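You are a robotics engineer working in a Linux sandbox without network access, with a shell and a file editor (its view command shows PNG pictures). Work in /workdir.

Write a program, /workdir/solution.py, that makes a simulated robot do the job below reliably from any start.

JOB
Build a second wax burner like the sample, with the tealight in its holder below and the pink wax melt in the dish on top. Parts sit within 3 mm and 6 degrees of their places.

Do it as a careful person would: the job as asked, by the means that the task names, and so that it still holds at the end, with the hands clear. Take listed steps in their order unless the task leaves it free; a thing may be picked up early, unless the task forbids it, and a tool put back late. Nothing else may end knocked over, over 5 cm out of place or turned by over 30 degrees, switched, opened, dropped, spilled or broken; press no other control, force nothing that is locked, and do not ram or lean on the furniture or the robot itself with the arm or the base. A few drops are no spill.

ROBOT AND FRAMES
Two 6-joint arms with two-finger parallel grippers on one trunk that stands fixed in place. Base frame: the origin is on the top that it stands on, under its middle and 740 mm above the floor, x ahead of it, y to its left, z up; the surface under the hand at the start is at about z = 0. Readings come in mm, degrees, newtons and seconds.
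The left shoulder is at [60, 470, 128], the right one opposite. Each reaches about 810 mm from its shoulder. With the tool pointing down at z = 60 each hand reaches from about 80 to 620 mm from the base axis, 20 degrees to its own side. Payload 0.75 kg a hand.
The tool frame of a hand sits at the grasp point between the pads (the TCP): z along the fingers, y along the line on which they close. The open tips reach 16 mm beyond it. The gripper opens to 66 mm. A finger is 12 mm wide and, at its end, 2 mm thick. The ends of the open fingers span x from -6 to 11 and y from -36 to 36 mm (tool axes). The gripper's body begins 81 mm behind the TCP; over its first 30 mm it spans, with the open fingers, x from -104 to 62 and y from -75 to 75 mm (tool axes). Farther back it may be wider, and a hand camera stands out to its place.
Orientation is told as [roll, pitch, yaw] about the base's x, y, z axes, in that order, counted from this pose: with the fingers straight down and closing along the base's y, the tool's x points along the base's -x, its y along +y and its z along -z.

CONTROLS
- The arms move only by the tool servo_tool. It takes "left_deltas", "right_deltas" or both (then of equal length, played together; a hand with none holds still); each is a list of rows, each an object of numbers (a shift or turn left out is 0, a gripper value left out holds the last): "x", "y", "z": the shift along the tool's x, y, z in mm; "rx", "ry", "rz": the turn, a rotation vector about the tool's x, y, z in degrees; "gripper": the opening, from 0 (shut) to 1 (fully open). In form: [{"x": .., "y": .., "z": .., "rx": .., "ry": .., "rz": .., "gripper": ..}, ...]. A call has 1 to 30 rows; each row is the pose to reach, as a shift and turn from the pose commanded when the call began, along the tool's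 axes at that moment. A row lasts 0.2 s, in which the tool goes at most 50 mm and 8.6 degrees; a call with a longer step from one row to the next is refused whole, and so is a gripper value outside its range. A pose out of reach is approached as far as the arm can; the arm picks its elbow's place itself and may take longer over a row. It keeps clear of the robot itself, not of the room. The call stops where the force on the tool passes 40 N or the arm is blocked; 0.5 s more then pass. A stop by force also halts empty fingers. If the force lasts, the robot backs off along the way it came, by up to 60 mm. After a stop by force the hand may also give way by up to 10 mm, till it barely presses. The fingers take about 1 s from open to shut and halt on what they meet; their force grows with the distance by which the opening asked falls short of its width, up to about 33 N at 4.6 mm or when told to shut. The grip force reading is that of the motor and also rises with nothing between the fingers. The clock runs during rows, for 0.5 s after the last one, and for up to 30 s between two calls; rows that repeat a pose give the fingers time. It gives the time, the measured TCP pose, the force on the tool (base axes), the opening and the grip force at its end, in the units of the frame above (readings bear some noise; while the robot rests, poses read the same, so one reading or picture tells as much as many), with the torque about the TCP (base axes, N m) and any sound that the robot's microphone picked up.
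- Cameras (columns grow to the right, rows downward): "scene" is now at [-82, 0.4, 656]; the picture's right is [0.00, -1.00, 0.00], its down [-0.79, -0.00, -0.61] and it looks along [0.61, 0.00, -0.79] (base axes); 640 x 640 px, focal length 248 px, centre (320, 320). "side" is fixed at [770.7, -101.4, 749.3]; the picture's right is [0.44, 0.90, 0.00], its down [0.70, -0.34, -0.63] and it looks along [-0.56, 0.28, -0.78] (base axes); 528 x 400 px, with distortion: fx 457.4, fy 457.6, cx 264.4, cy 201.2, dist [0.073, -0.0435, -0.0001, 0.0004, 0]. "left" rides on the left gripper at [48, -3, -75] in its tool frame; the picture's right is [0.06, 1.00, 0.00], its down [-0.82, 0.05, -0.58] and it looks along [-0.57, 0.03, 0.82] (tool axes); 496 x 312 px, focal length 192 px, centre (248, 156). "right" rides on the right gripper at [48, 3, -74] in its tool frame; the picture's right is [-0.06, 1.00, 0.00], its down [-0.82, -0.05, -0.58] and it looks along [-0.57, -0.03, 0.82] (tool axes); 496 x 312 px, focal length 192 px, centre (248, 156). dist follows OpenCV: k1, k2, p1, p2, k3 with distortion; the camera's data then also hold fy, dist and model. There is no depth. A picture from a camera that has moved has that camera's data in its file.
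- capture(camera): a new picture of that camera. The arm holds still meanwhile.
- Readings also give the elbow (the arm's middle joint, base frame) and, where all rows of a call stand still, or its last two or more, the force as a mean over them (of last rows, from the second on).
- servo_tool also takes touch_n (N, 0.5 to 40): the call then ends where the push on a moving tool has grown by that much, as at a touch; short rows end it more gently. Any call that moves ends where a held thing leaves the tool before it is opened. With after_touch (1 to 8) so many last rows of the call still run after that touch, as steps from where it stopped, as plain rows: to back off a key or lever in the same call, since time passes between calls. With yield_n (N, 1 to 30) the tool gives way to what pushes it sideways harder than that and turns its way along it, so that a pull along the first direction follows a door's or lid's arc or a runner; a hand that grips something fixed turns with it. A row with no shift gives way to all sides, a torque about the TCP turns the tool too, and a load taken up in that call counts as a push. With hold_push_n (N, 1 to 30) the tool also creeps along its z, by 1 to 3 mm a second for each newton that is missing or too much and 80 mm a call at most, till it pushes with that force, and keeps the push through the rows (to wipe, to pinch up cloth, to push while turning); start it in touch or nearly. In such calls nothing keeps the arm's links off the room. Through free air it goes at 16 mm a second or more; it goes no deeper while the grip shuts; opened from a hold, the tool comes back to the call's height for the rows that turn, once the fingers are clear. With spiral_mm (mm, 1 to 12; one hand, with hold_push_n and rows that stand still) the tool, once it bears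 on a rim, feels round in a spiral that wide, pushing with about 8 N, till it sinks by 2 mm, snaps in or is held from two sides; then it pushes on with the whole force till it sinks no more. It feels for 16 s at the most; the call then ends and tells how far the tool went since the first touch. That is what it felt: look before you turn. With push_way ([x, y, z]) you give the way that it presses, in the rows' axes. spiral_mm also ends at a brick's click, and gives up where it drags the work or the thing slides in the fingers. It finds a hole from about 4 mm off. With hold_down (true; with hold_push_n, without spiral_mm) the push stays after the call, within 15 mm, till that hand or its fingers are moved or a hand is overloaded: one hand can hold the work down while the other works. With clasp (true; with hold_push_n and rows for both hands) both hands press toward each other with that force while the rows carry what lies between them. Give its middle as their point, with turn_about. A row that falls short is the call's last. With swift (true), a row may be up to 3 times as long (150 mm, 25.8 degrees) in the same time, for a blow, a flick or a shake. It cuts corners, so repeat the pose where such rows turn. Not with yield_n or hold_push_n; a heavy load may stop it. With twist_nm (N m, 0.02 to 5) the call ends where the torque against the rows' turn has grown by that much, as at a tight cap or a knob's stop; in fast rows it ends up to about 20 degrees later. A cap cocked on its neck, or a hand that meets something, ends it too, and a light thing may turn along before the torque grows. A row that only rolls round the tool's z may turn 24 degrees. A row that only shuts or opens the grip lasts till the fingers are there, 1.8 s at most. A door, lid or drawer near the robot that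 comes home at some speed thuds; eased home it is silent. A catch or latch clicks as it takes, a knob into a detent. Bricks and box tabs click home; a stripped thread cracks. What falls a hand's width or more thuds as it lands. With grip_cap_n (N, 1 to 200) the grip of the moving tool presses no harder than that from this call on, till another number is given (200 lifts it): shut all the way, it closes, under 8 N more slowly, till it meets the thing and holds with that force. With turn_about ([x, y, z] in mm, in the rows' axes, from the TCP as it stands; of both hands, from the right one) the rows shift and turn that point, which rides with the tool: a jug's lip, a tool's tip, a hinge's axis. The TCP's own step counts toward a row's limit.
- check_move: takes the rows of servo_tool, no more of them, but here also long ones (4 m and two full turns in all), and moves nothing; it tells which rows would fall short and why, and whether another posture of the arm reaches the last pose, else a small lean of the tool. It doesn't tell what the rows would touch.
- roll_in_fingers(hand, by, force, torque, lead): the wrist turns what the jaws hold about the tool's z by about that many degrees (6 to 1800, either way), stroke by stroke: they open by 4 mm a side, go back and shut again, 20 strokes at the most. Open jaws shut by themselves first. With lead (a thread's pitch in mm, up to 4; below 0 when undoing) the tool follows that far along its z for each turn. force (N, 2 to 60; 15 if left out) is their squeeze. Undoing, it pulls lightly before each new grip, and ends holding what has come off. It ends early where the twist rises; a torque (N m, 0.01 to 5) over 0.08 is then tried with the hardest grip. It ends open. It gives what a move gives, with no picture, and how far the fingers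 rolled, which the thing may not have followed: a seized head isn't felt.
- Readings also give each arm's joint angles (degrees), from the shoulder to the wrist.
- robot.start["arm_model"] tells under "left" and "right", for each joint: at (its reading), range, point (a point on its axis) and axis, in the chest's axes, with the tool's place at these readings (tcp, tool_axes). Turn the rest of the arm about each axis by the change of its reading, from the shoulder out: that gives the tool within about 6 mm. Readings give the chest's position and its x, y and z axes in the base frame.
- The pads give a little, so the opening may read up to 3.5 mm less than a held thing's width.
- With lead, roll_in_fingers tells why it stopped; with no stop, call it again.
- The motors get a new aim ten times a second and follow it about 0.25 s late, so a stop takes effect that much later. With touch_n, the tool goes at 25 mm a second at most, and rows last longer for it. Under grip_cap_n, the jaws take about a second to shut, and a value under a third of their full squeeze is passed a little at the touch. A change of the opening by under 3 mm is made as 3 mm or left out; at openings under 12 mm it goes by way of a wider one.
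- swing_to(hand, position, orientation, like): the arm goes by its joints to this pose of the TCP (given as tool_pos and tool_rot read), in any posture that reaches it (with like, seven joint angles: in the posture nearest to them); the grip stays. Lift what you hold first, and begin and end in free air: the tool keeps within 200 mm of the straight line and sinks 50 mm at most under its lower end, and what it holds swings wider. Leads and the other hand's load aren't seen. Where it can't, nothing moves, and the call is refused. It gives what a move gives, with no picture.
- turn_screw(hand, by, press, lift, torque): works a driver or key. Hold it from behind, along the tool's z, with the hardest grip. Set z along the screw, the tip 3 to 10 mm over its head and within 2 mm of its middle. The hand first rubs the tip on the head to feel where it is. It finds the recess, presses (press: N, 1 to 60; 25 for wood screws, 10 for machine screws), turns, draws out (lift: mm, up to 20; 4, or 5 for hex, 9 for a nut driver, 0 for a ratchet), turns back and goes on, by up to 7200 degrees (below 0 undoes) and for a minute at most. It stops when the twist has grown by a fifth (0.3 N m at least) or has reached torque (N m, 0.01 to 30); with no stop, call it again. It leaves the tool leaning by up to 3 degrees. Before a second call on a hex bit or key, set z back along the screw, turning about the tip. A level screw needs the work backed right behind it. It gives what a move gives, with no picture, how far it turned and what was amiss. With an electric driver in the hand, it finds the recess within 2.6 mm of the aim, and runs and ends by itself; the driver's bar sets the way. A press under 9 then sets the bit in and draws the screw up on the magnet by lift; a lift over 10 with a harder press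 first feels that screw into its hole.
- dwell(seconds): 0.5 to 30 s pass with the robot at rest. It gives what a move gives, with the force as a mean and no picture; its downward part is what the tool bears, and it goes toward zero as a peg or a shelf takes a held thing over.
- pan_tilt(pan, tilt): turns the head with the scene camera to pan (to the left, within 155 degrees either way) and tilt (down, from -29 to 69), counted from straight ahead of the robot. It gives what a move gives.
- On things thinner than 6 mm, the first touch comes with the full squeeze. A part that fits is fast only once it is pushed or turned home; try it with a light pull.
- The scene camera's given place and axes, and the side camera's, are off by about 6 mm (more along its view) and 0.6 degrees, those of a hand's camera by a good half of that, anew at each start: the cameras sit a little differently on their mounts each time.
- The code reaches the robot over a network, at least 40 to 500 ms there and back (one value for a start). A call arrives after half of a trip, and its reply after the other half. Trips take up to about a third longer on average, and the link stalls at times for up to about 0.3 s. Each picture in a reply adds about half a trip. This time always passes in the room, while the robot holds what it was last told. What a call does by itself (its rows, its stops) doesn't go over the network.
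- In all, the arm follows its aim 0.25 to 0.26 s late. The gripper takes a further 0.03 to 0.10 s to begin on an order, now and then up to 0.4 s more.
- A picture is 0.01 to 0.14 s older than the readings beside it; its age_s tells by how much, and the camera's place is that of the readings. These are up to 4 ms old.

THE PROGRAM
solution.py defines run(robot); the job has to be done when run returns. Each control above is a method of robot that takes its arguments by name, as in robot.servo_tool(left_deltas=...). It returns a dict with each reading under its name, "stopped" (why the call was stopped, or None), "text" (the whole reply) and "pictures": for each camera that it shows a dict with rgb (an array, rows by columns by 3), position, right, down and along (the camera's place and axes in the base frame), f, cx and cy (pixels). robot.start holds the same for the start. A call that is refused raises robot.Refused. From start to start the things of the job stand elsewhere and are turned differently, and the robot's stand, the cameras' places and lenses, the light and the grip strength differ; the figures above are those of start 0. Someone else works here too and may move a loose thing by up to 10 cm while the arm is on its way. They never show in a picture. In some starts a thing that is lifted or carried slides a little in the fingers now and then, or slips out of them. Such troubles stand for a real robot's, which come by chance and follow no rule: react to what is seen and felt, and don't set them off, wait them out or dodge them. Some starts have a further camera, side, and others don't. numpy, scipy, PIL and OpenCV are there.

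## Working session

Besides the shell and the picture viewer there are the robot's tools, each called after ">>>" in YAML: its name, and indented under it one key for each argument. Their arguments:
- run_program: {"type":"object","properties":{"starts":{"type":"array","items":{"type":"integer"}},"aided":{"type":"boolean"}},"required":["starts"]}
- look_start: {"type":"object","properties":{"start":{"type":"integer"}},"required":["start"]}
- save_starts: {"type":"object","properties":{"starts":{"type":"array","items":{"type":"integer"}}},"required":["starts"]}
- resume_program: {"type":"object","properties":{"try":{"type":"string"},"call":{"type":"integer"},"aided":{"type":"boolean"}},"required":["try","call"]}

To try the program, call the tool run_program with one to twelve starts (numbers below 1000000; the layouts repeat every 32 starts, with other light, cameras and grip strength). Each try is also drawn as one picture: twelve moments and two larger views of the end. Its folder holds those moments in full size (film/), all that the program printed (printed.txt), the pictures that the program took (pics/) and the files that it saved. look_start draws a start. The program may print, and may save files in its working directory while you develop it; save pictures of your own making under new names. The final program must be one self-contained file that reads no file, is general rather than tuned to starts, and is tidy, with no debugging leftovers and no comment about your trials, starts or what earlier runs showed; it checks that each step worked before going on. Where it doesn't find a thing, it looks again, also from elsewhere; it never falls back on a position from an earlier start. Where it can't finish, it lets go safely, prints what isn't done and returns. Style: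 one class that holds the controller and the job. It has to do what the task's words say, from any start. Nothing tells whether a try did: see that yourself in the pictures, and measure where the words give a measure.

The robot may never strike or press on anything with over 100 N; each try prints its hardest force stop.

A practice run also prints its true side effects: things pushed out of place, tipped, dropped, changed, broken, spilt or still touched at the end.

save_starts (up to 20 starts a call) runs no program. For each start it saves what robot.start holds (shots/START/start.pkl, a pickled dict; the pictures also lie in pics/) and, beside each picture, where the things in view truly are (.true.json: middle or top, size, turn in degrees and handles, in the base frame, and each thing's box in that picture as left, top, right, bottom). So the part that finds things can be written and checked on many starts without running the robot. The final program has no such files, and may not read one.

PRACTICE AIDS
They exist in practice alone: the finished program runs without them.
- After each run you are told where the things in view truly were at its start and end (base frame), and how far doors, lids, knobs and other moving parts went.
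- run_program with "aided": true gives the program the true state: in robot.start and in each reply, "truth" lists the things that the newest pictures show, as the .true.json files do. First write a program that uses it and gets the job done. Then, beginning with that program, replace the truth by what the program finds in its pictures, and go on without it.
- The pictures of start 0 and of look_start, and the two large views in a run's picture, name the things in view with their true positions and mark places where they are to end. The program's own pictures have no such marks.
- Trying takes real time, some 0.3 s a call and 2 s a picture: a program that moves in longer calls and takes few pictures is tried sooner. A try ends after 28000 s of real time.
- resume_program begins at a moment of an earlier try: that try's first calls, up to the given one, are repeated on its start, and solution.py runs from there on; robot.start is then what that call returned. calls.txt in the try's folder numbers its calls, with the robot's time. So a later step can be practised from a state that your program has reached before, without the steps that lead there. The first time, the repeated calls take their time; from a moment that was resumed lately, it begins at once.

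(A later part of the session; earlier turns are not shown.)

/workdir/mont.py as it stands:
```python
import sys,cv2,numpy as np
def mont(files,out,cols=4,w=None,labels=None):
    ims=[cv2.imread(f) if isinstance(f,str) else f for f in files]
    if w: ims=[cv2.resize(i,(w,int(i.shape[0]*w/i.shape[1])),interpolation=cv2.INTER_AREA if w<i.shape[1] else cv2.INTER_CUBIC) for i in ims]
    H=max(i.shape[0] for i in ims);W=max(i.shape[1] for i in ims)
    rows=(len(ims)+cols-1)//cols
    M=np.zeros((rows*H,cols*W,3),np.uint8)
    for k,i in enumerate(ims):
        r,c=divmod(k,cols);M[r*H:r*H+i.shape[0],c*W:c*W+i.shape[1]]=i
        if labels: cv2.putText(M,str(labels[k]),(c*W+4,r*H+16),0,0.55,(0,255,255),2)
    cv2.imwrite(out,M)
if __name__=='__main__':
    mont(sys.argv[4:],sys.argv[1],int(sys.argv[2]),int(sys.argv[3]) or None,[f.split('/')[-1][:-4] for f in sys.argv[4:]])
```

View /workdir/pics/m_scene0.png

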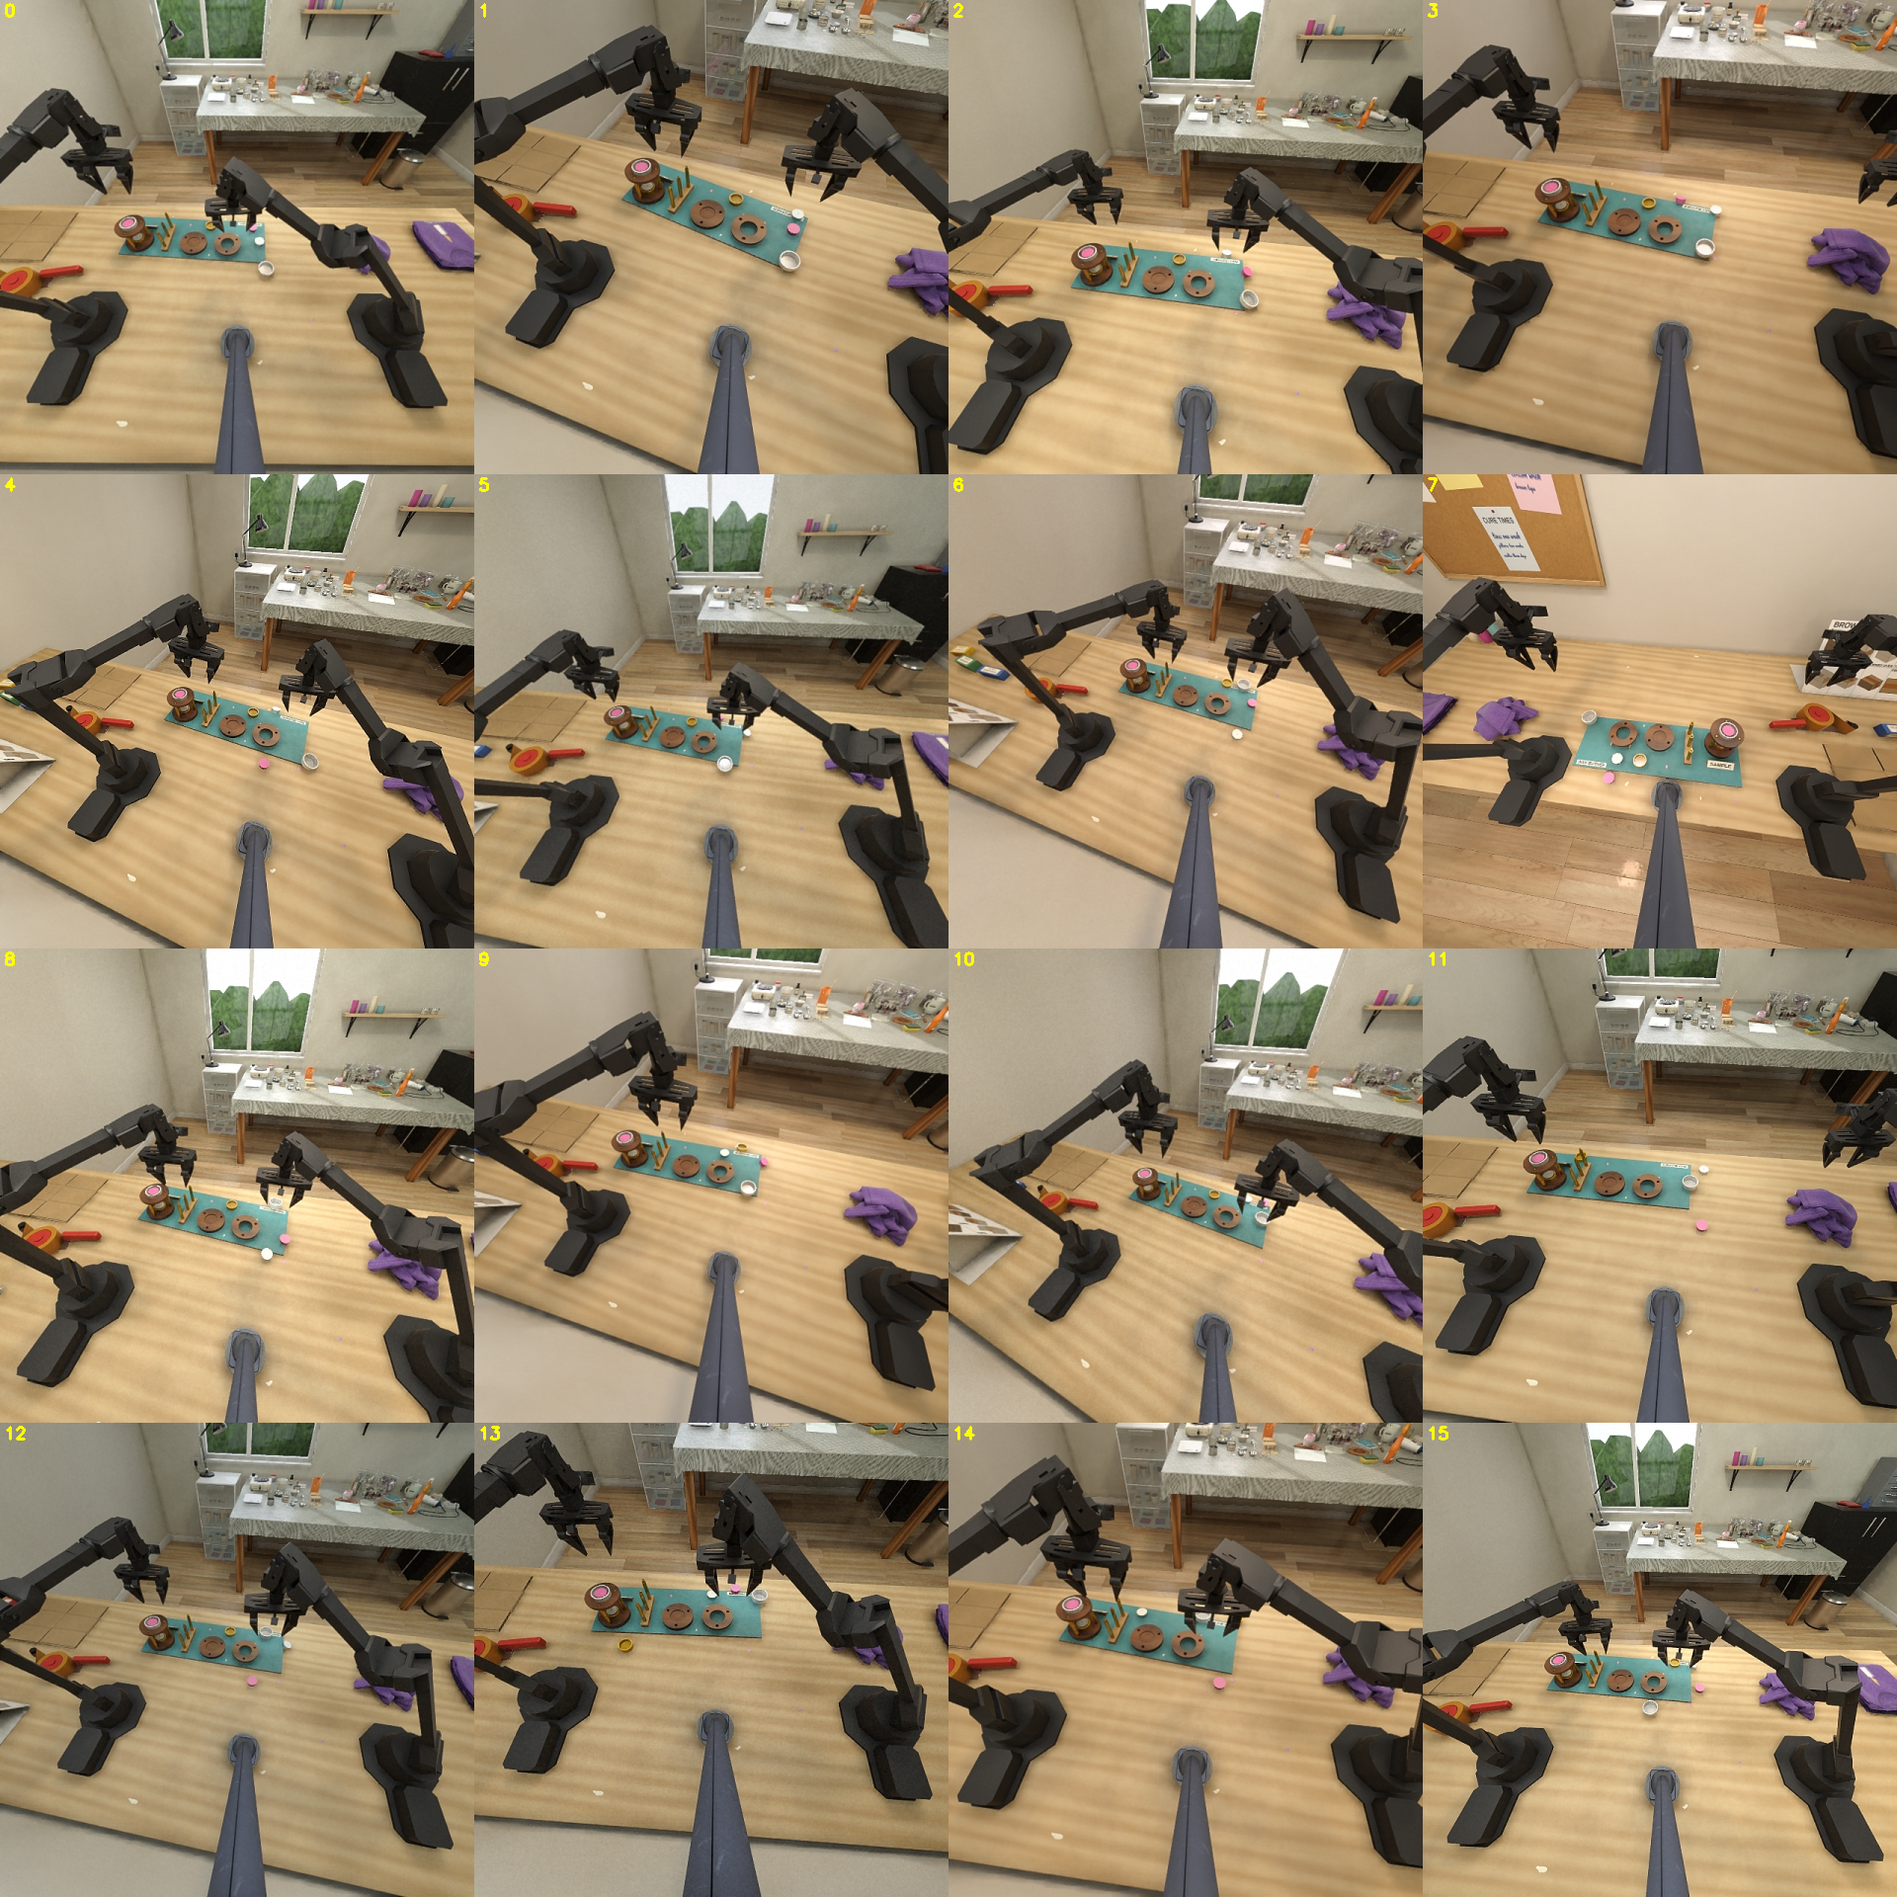

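View /workdir/pics/m_side0.png

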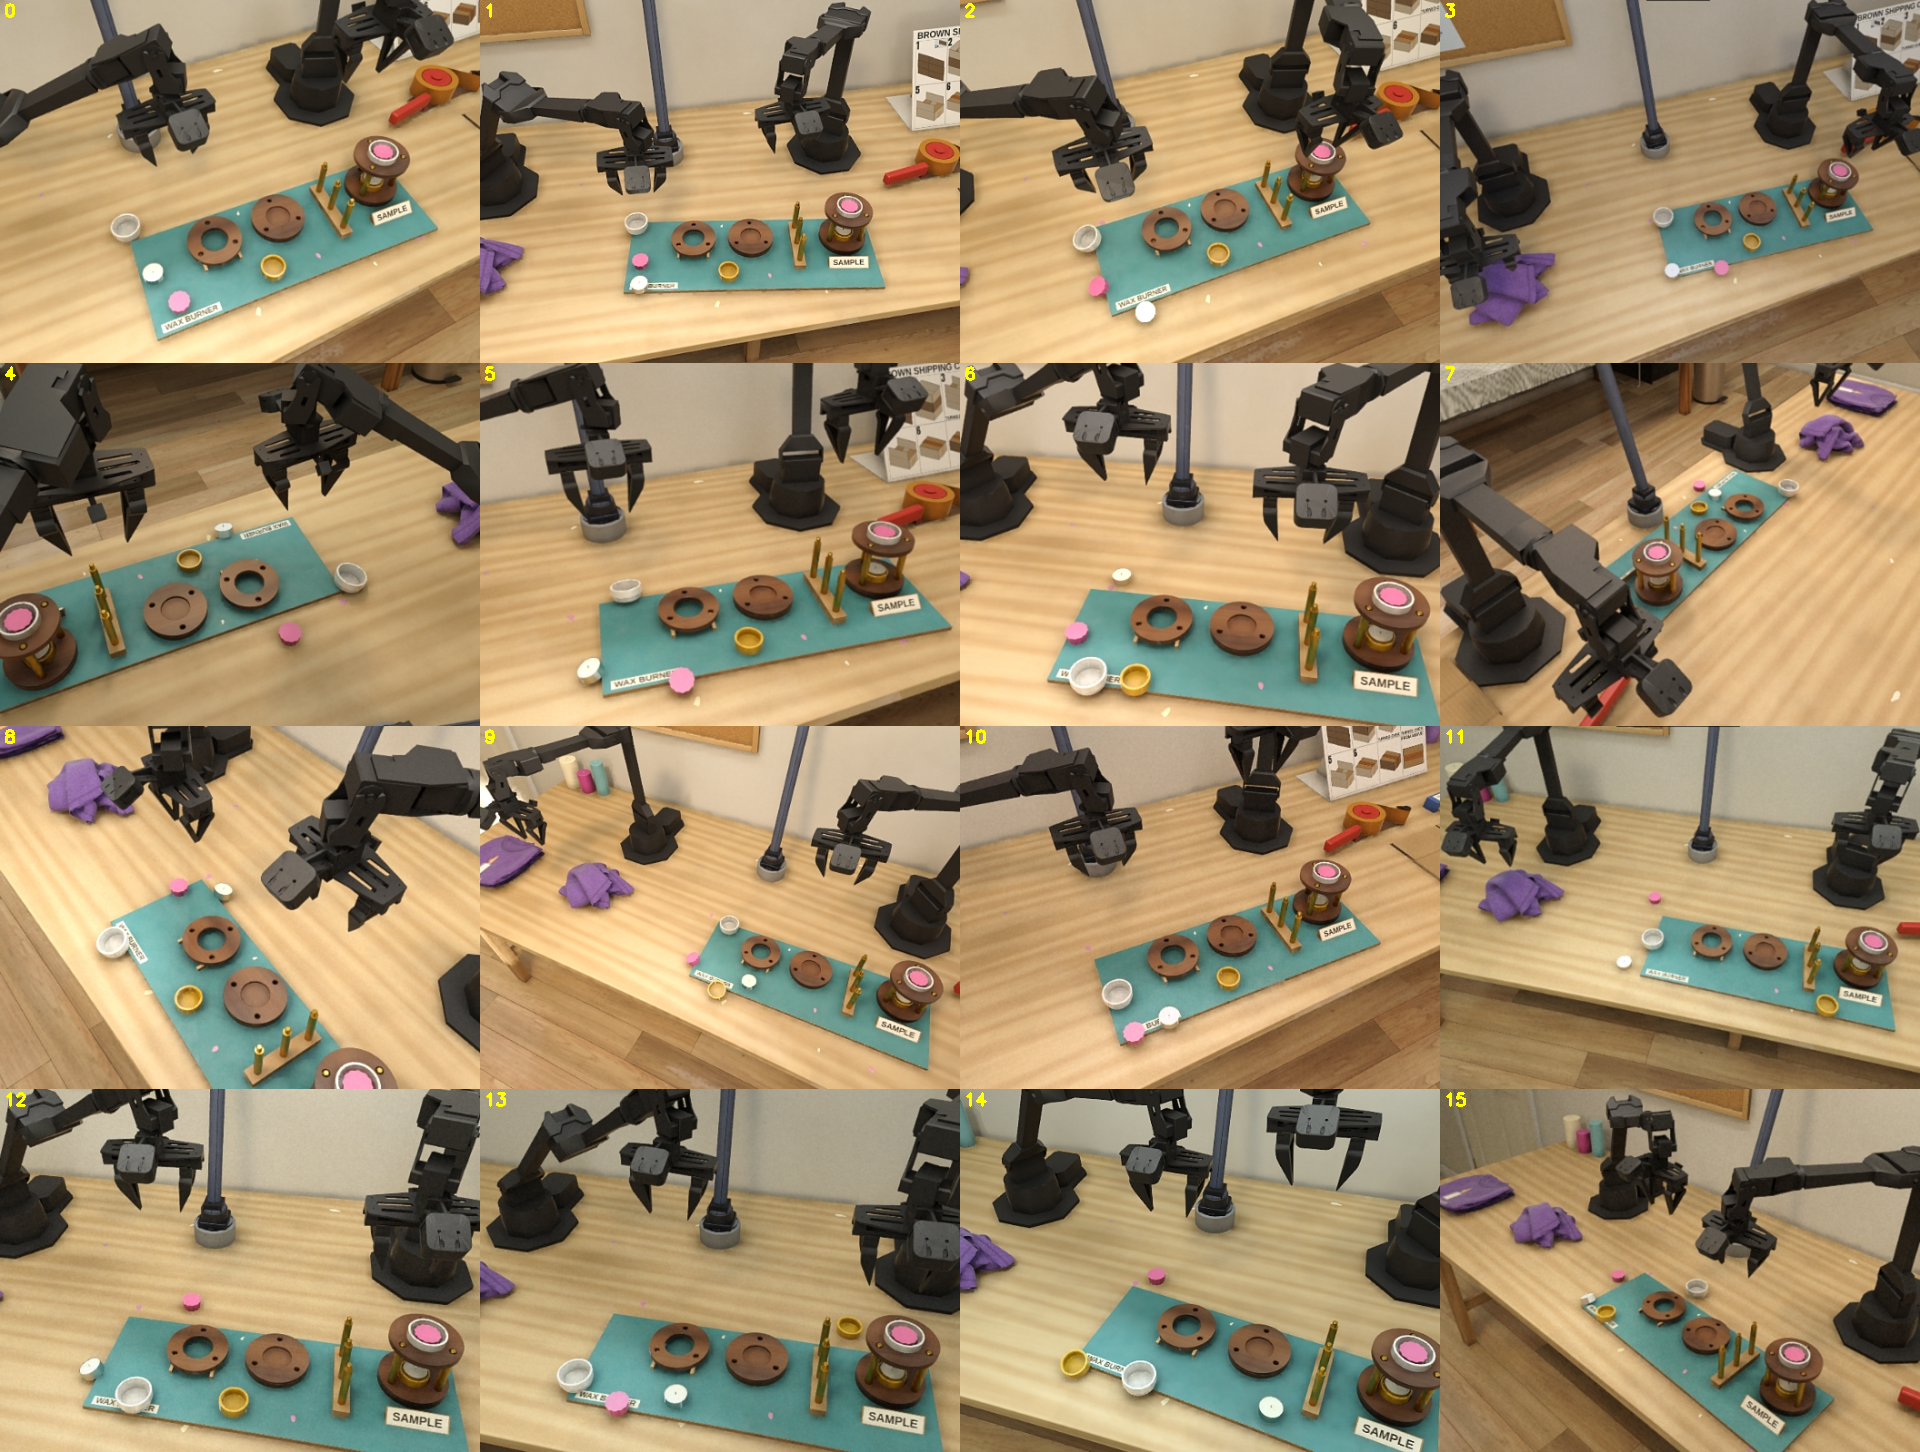

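>>> look_start:
  start: 6

```text
time: 0.0
left_tool_pos: [345.3, 235.8, 225.1]
left_tool_rot: [0.8, 0.9, -0.2]
left_ft_force: [-0.9, -0.1, 0.1]
left_torque: [0.03, 0.01, 0.0]
left_width: 65.9
left_grip_force: 0.0
left_joint angles: [39.4, 2.7, 0.0, 87.3, 0.0, 91.3, 39.1]
left_elbow: [117.1, 422.9, 424.9]
right_tool_pos: [286.2, -33.7, 268.8]
right_tool_rot: [-1.1, 0.6, 0.5]
right_ft_force: [-0.6, 0.6, 0.5]
right_torque: [-0.01, 0.02, 0.0]
right_width: 65.9
right_grip_force: 0.0
right_joint angles: [62.6, 37.5, 0.0, 24.9, 0.0, 118.9, 62.1]
right_elbow: [166.1, -266.1, 329.9]
chest position: [-0.0, 0.1, 128.0]
chest axes: [[1.0, -0.0002, 0.0], [0.0002, 1.0, 0.0], [0.0, 0.0, 1.0]]
head pan, tilt: [18.3, 58.4]
pictures: runs/003_start6/pics/000_scene.png, runs/003_start6/pics/000_right.png, runs/003_start6/pics/000_left.png, runs/003_start6/pics/000_side.png
```

```bash
cd /workdir; python3 -c "
import cv2
a=cv2.imread('shots/6/pics/000_side.png')[230:400,60:528]
b=cv2.imread('shots/12/pics/000_side.png')[230:400,60:528]
import numpy as np
cv2.imwrite('pics/z.png',cv2.resize(np.vstack([a,b]),None,fx=4,fy=4,interpolation=cv2.INTER_CUBIC))"
```

```text
(no output)
```

View /workdir/pics/z.png

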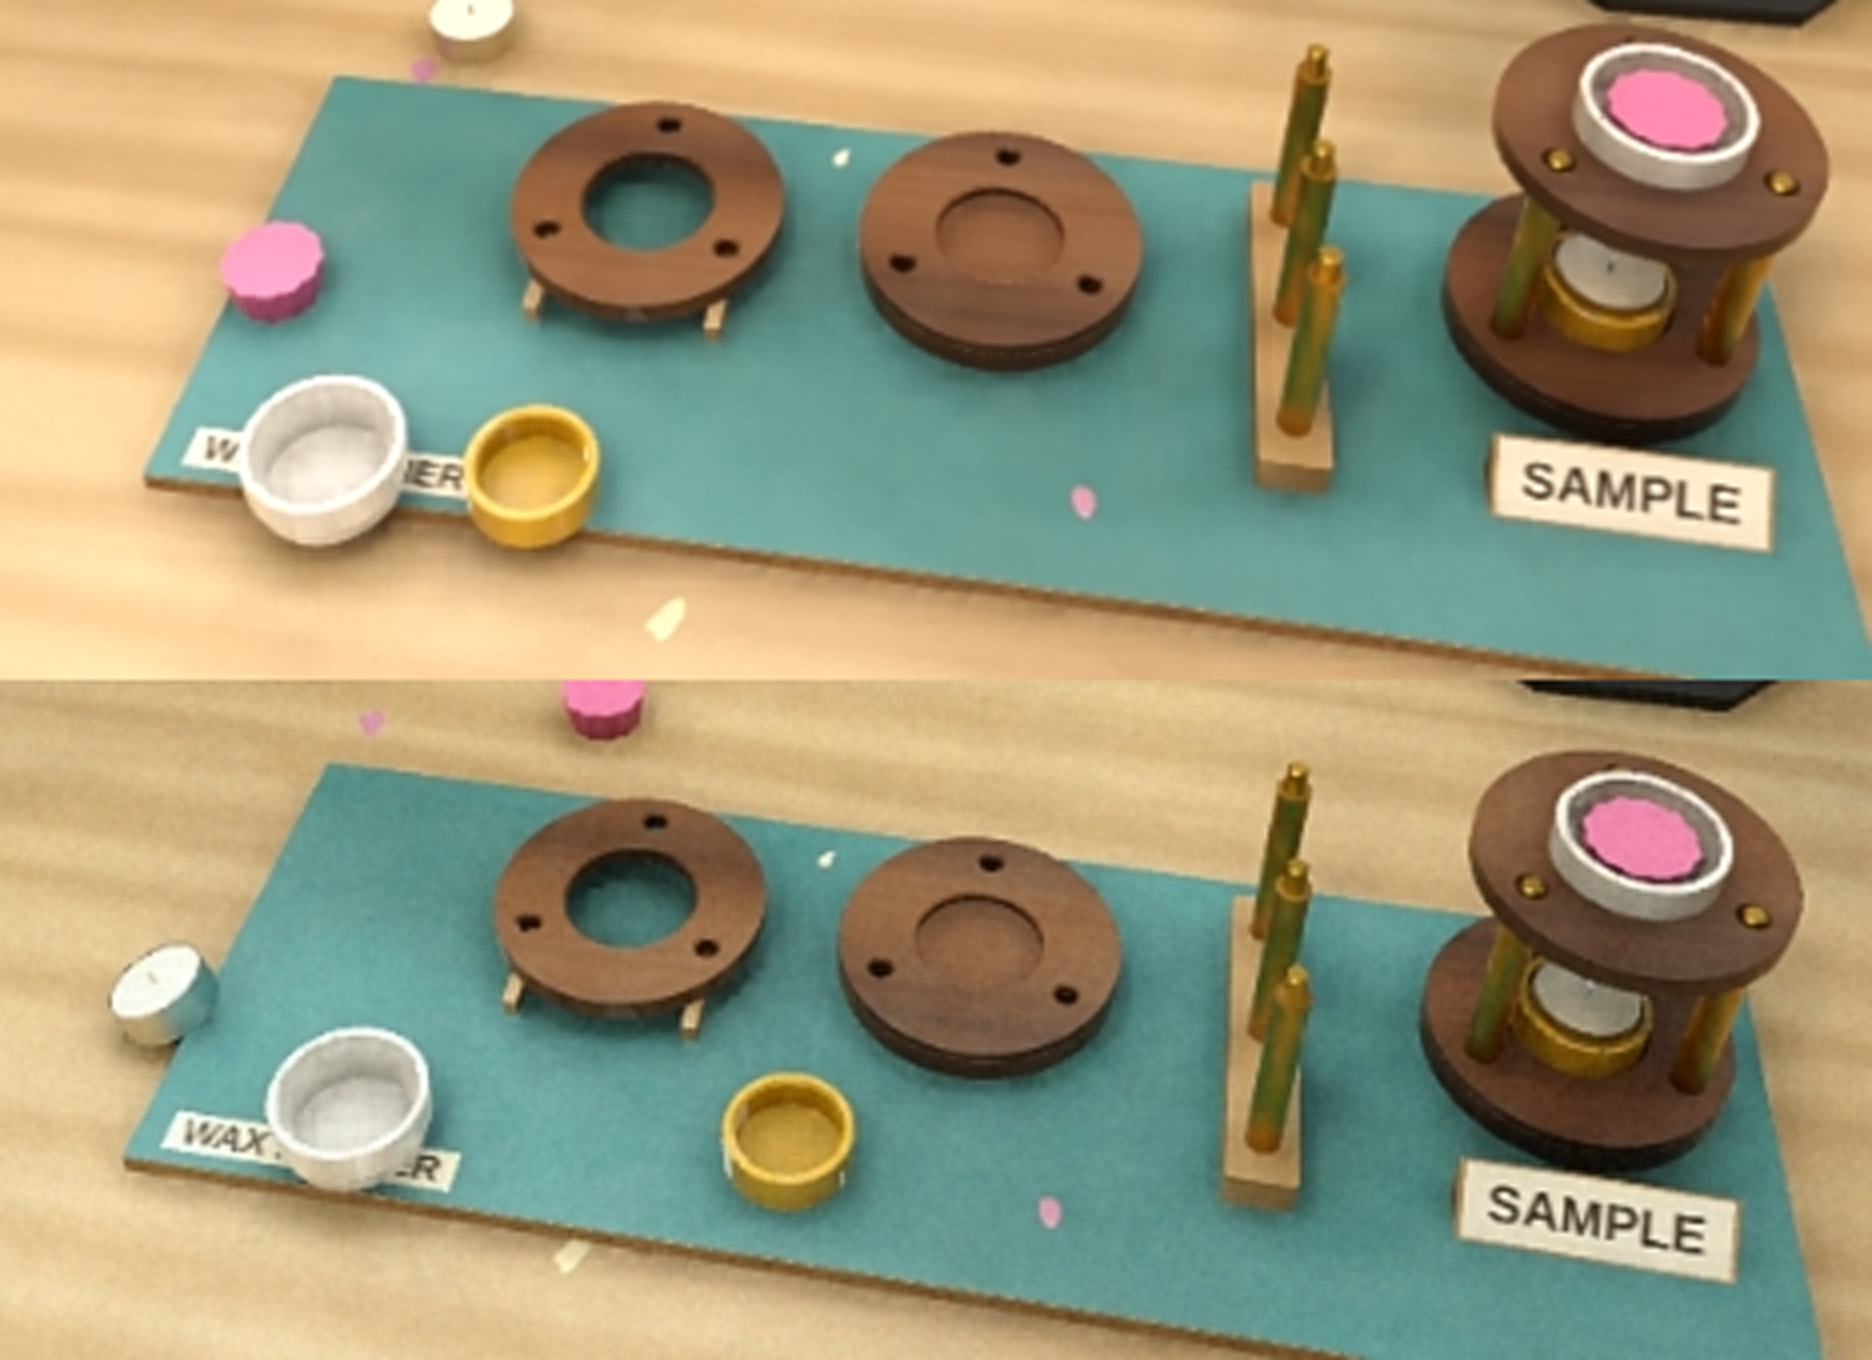

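View /workdir/runs/003_start6/pics/000_side.png

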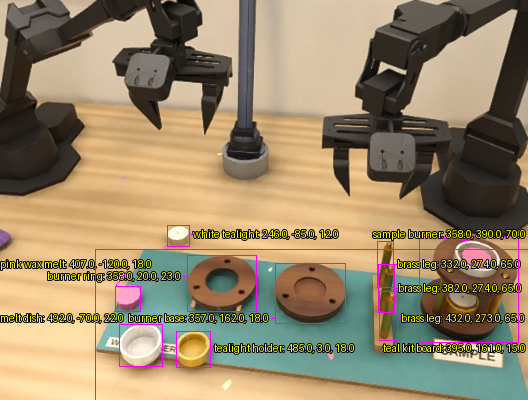

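```bash
cd /workdir; ls -R runs | head -30; python3 -c "
from mont import *
mont([f'shots/{s}/pics/000_left.png' for s in (2,6,15,22,26,31)]+[f'shots/{s}/pics/000_right.png' for s in (2,4,27)],f'pics/z.png',3,660)
"
```

```text
runs:
003_start6

runs/003_start6:
pics

runs/003_start6/pics:
000_left.json
000_left.png
000_right.json
000_right.png
000_scene.json
000_scene.png
000_side.json
000_side.png
```

View /workdir/pics/z.png

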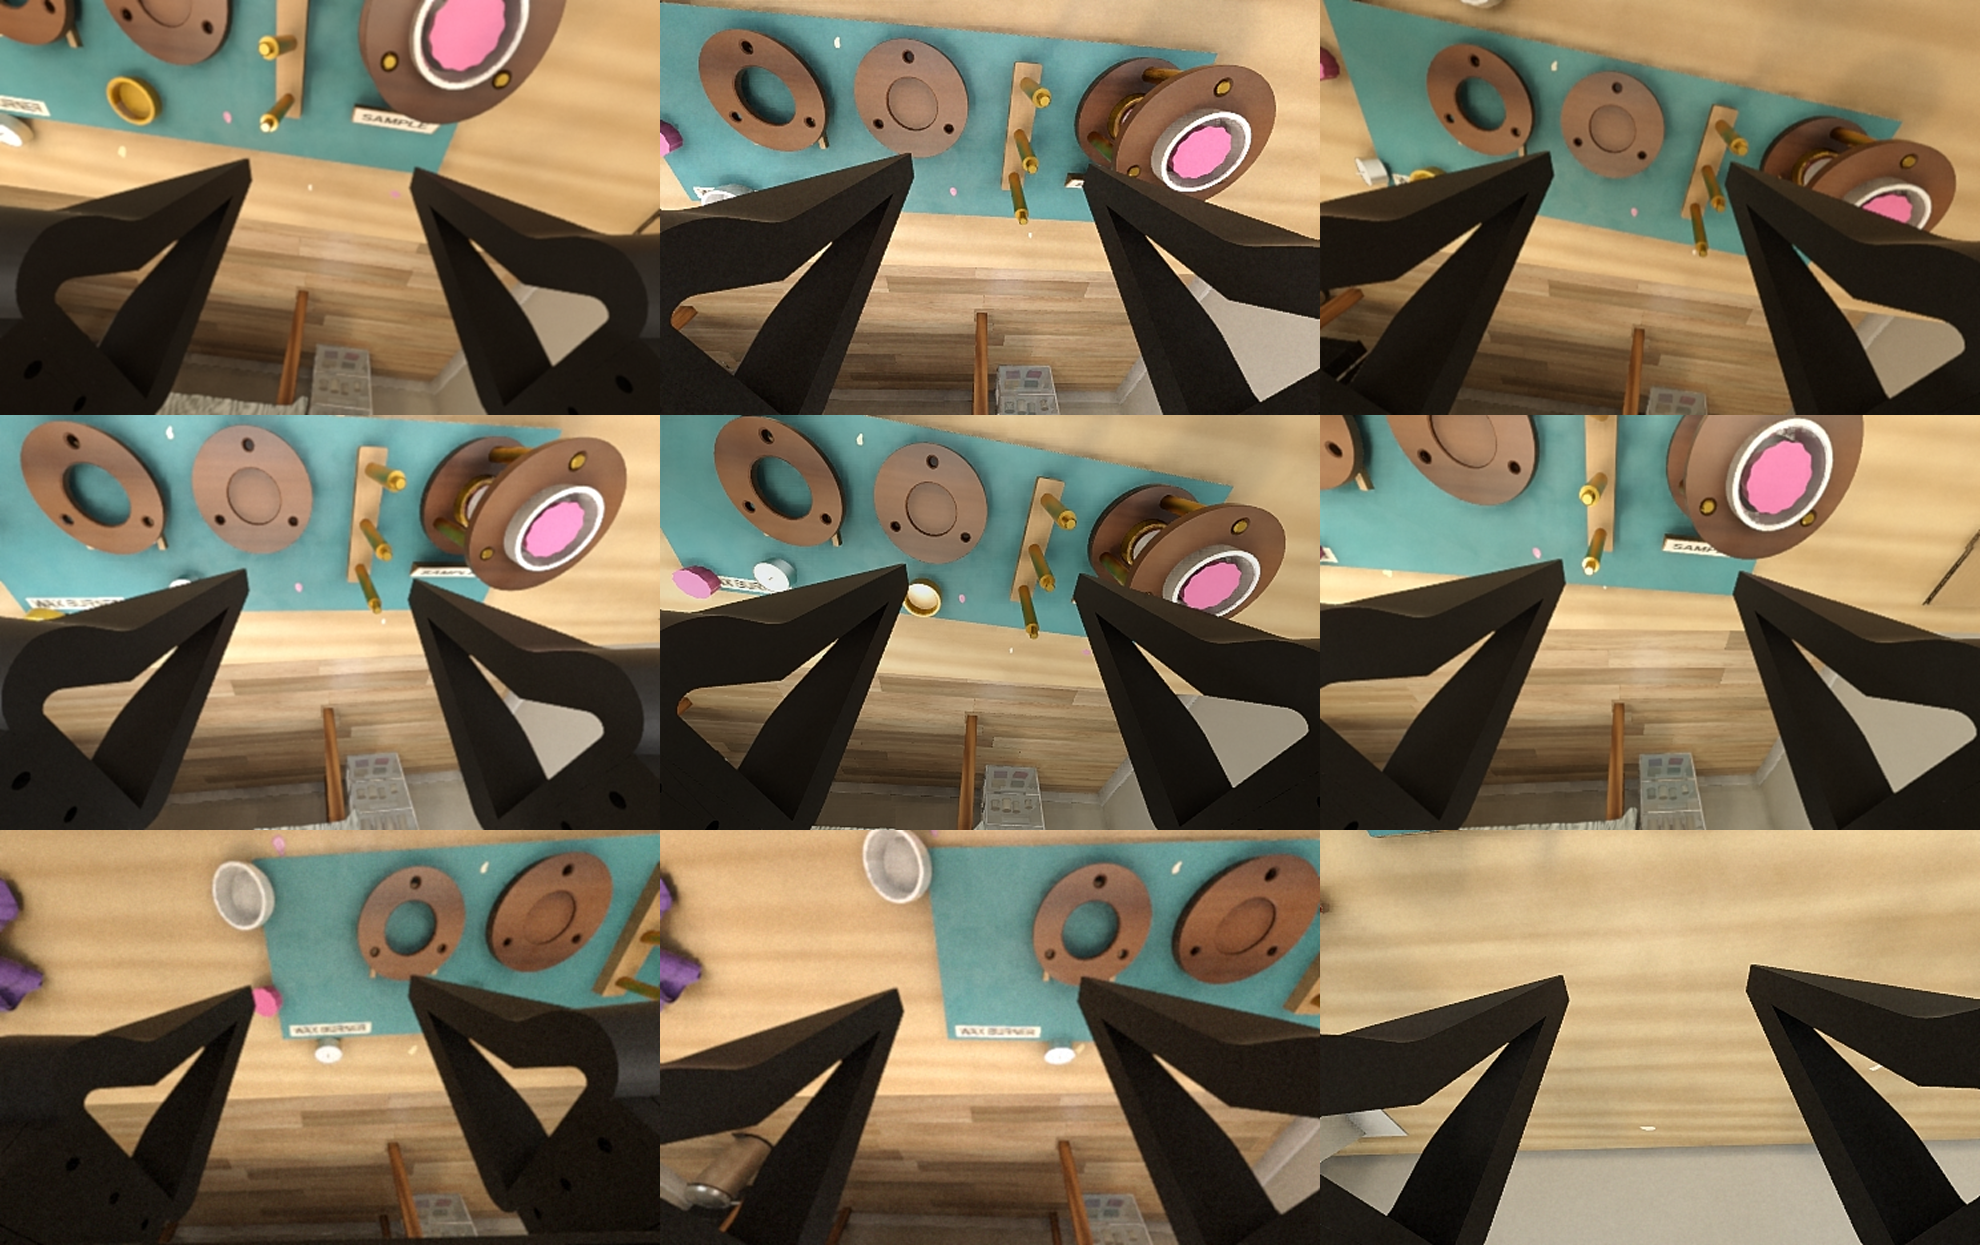

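```bash
cd /workdir; mkdir -p dev; cat > dev/explib.py <<'E'
import numpy as np, pickle, time
from scipy.spatial.transform import Rotation as Rot
DOWN=np.diag([-1.,1,-1])
def rpy(r): return Rot.from_euler('xyz',r,degrees=True).as_matrix()@DOWN
class X:
    def __init__(s,robot):
        s.r=robot; s.last=robot.start; s.log=[('start',{},robot.start)]
    def call(s,name,**k):
        t=time.time()
        o=getattr(s.r,name)(**k); s.log.append((name,k,o))
        if 'left_tool_pos' in o: s.last=o
        return o
    def pose(s,h): return np.array(s.last[h+'_tool_pos']),rpy(s.last[h+'_tool_rot'])
    def delta(s,h,d,rv=(0,0,0),g=None,speed=25,hold=1,**k):
        d=np.array(d,float);rv=np.array(rv,float)
        n=int(max(1,np.ceil(np.linalg.norm(d)/speed),np.ceil(np.linalg.norm(rv)/6)))
        rows=[]
        for i in list(range(1,n+1))+[n]*hold:
            f=i/n
            r=dict(zip(('x','y','z','rx','ry','rz'),map(float,np.r_[d*f,rv*f])))
            if g is not None: r['gripper']=g
            rows.append(r)
        return s.call('servo_tool',**{h+'_deltas':rows[:30]},**k)
    def go(s,h,p,R,it=1,**k):
        for i in range(it):
            p0,R0=s.pose(h)
            o=s.delta(h,R0.T@(np.array(p)-p0),Rot.from_matrix(R0.T@R).as_rotvec(degrees=True),**k)
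            print('go',h,np.round(p,1),'->',o[h+'_tool_pos'],o[h+'_tool_rot'],o[h+'_ft_force'],o['stopped'],o['time'],list(o.get('pictures',{})))
        return o
    def save(s): pickle.dump(s.log,open('log.pkl','wb'))
    def truth(s,name):
        for e in reversed(s.log):
            t=[x for x in e[2].get('truth',[]) if x['name']==name]
            if t: return t
E
cat dev/explib.py > solution.py; cat >> solution.py <<'E'
def run(robot):
    x=X(robot)
    print(type(robot.start['truth']), robot.start['truth'])
    print([a for a in dir(robot) if not a.startswith('_')])
    try:
        b=np.array(x.truth('burner base')[0]['centre'])
        o=x.go('left',[b[0]-20,b[1],200],DOWN); print(o['text'])
        o=x.call('capture',camera='left'); print(o['text'], list(o))
        for z in (140,100,70):
            x.go('left',[b[0]-20,b[1],z],DOWN,2); x.call('capture',camera='left')
        x.go('left',[b[0]-50,b[1],70],DOWN,2); x.call('capture',camera='left')
        for d in ([1,0,0],)*5+([-1,0,0],)*8+([0,1,0],)*5+([0,-1,0],)*8+([0,0,-1],)*5+([0,0,1],)*8:
            o=x.delta('left',d,hold=0); print(d,o['left_tool_pos'],o['left_tool_rot'],o['left_ft_force'],o['left_joint angles'],o['time'])
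        x.go('left',[b[0]-20,b[1],200],DOWN)
        for g in (0.5,0.2,0.0,1.0):
            o=x.delta('left',[0,0,0],g=g);print(o['left_width'],o['left_grip_force'],o['time']); x.call('capture',camera='left')
    finally:
        x.save()
E
```

```text
(no output)
```

>>> run_program:
  starts: [0]
  aided: true

```text
start 0: the program ran to its end; ended at 52 s after 62 calls; force stops 0; side effects: none; picture: runs/004_start0/film.png
truly, at the start (base frame, mm): burner base middle [368.0, 184.0, 18.0], turned 86.0 degrees; brass leg middle [448.0, 291.0, 65.0], turned 86.0 degrees; brass leg middle [398.0, 294.0, 65.0], turned 86.0 degrees; brass leg middle [348.0, 297.0, 65.0], turned 86.0 degrees; tealight holder middle [465.0, 120.0, 18.0], turned 86.0 degrees; white tealight middle [377.0, -91.0, 21.0], turned 53.0 degrees; burner ring middle [363.0, 42.0, 23.0], turned 86.0 degrees; melt dish middle [251.0, -108.0, 13.0], turned -75.0 degrees; pink wax melt middle [452.0, -67.0, 18.0], turned -41.0 degrees; sample burner middle [380.0, 412.0, 70.0], turned 86.0 degrees; teal kit board middle [406.0, 182.0, 15.0], turned 86.0 degrees
truly, at the end (base frame, mm): burner base middle [368.0, 184.0, 18.0], turned 86.0 degrees; brass leg middle [448.0, 291.0, 65.0], turned 86.0 degrees; brass leg middle [398.0, 294.0, 65.0], turned 86.0 degrees; brass leg middle [348.0, 297.0, 65.0], turned 86.0 degrees; tealight holder middle [465.0, 120.0, 18.0], turned 86.0 degrees; white tealight middle [377.0, -91.0, 21.0], turned 53.0 degrees; burner ring middle [363.0, 42.0, 23.0], turned 86.0 degrees; melt dish middle [251.0, -108.0, 13.0], turned -75.0 degrees; pink wax melt middle [452.0, -67.0, 18.0], turned -41.0 degrees; teal kit board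 middle [406.0, 182.0, 15.0], turned 86.0 degrees; sample burner middle [380.0, 412.0, 70.0], turned 86.0 degrees
.9, -1.2, 0.1] [47.6, 11.2, 0.0, 106.5, 0.0, 62.0, 47.6] 27.7
[0, -1, 0] [318.7, 186.7, 71.9] [-0.3, -0.3, 0.1] [-0.4, 0.5, 0.6] [47.6, 11.2, 0.0, 106.5, 0.0, 62.0, 47.6] 28.5
[0, -1, 0] [318.8, 186.7, 71.9] [-0.3, -0.3, 0.1] [-0.3, 0.5, -0.6] [47.6, 11.1, 0.0, 106.5, 0.0, 62.0, 47.6] 29.3
[0, -1, 0] [318.8, 186.6, 72.0] [-0.3, -0.3, 0.1] [-0.8, -0.2, 0.0] [47.6, 11.1, 0.0, 106.4, 0.0, 62.0, 47.6] 30.1
[0, -1, 0] [318.6, 186.9, 72.1] [-0.2, -0.2, 0.1] [-0.6, 2.0, -0.1] [47.6, 11.1, 0.0, 106.4, 0.0, 62.1, 47.6] 30.9
[0, -1, 0] [318.7, 186.7, 72.2] [-0.2, -0.2, 0.1] [-1.7, 1.5, -0.7] [47.6, 11.2, 0.0, 106.4, 0.0, 62.1, 47.6] 31.7
[0, -1, 0] [319.3, 185.8, 73.3] [-0.4, -0.4, 0.1] [-1.6, 2.7, -0.1] [47.6, 11.2, 0.0, 106.2, 0.0, 62.1, 47.7] 32.5
[0, -1, 0] [319.5, 185.1, 73.8] [-0.5, -0.4, 0.2] [-1.4, 2.1, -0.3] [47.6, 11.2, 0.0, 106.1, 0.0, 62.1, 47.8] 33.3
[0, 0, -1] [319.5, 185.1, 74.1] [-0.4, -0.4, 0.2] [-1.7, 2.3, -0.3] [47.7, 11.2, 0.0, 105.9, 0.0, 62.4, 47.8] 34.1
[0, 0, -1] [319.8, 184.2, 75.2] [-0.4, -0.4, 0.2] [-2.2, 2.3, -0.1] [47.7, 11.2, 0.0, 105.7, 0.0, 62.6, 47.9] 34.9
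[0, 0, -1] [319.7, 184.3, 75.4] [-0.3, -0.3, 0.2] [-2.0, 2.1, -0.1] [47.7, 11.2, 0.0, 105.6, 0.0, 62.7, 47.9] 35.8
[0, 0, -1] [319.7, 184.4, 76.0] [-0.3, -0.3, 0.2] [-1.3, 1.9, -0.8] [47.7, 11.2, 0.0, 105.5, 0.0, 62.9, 47.9] 36.6
[0, 0, -1] [319.6, 184.4, 76.2] [-0.3, -0.3, 0.2] [-1.0, 2.0, -1.2] [47.7, 11.2, 0.0, 105.5, 0.0, 63.0, 47.9] 37.4
[0, 0, 1] [319.6, 184.3, 76.4] [-0.3, -0.3, 0.2] [-0.6, 2.0, 0.2] [47.7, 11.2, 0.0, 105.4, 0.0, 63.0, 47.9] 38.2
[0, 0, 1] [319.7, 184.1, 76.5] [-0.3, -0.3, 0.2] [-0.7, 2.0, -0.9] [47.7, 11.2, 0.0, 105.4, 0.0, 63.0, 47.9] 39.0
[0, 0, 1] [319.7, 183.8, 76.7] [-0.4, -0.3, 0.2] [-0.6, 1.1, 0.7] [47.8, 11.2, 0.0, 105.4, 0.0, 62.9, 47.9] 39.8
[0, 0, 1] [320.3, 182.5, 76.8] [-0.6, -0.5, 0.2] [-0.3, 0.3, 0.2] [47.8, 11.2, 0.0, 105.4, 0.0, 62.6, 48.0] 40.6
[0, 0, 1] [320.7, 182.0, 76.7] [-0.7, -0.7, 0.2] [-0.5, 0.6, 1.1] [47.8, 11.2, 0.0, 105.4, 0.0, 62.4, 48.0] 41.4
[0, 0, 1] [320.7, 182.0, 76.6] [-0.7, -0.7, 0.2] [-0.3, 0.6, 1.0] [47.8, 11.2, 0.0, 105.4, 0.0, 62.4, 48.0] 42.2
[0, 0, 1] [321.0, 181.6, 75.5] [-0.7, -0.7, 0.2] [-0.3, 1.8, 1.4] [47.8, 11.4, 0.0, 105.4, 0.0, 62.3, 48.0] 43.0
[0, 0, 1] [321.5, 181.2, 74.7] [-0.8, -0.7, 0.2] [-0.3, 0.5, 1.3] [47.8, 11.5, 0.0, 105.4, 0.0, 62.0, 48.0] 43.8
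go left [348. 184. 200.] -> [344.8, 182.5, 191.2] [0.6, 0.9, -0.4] [-0.5, 0.3, -1.0] None 45.9 []
33.0 0.1 47.3
13.0 0.0 48.8
0.0 26.0 50.2
65.7 0.2 52.1
```

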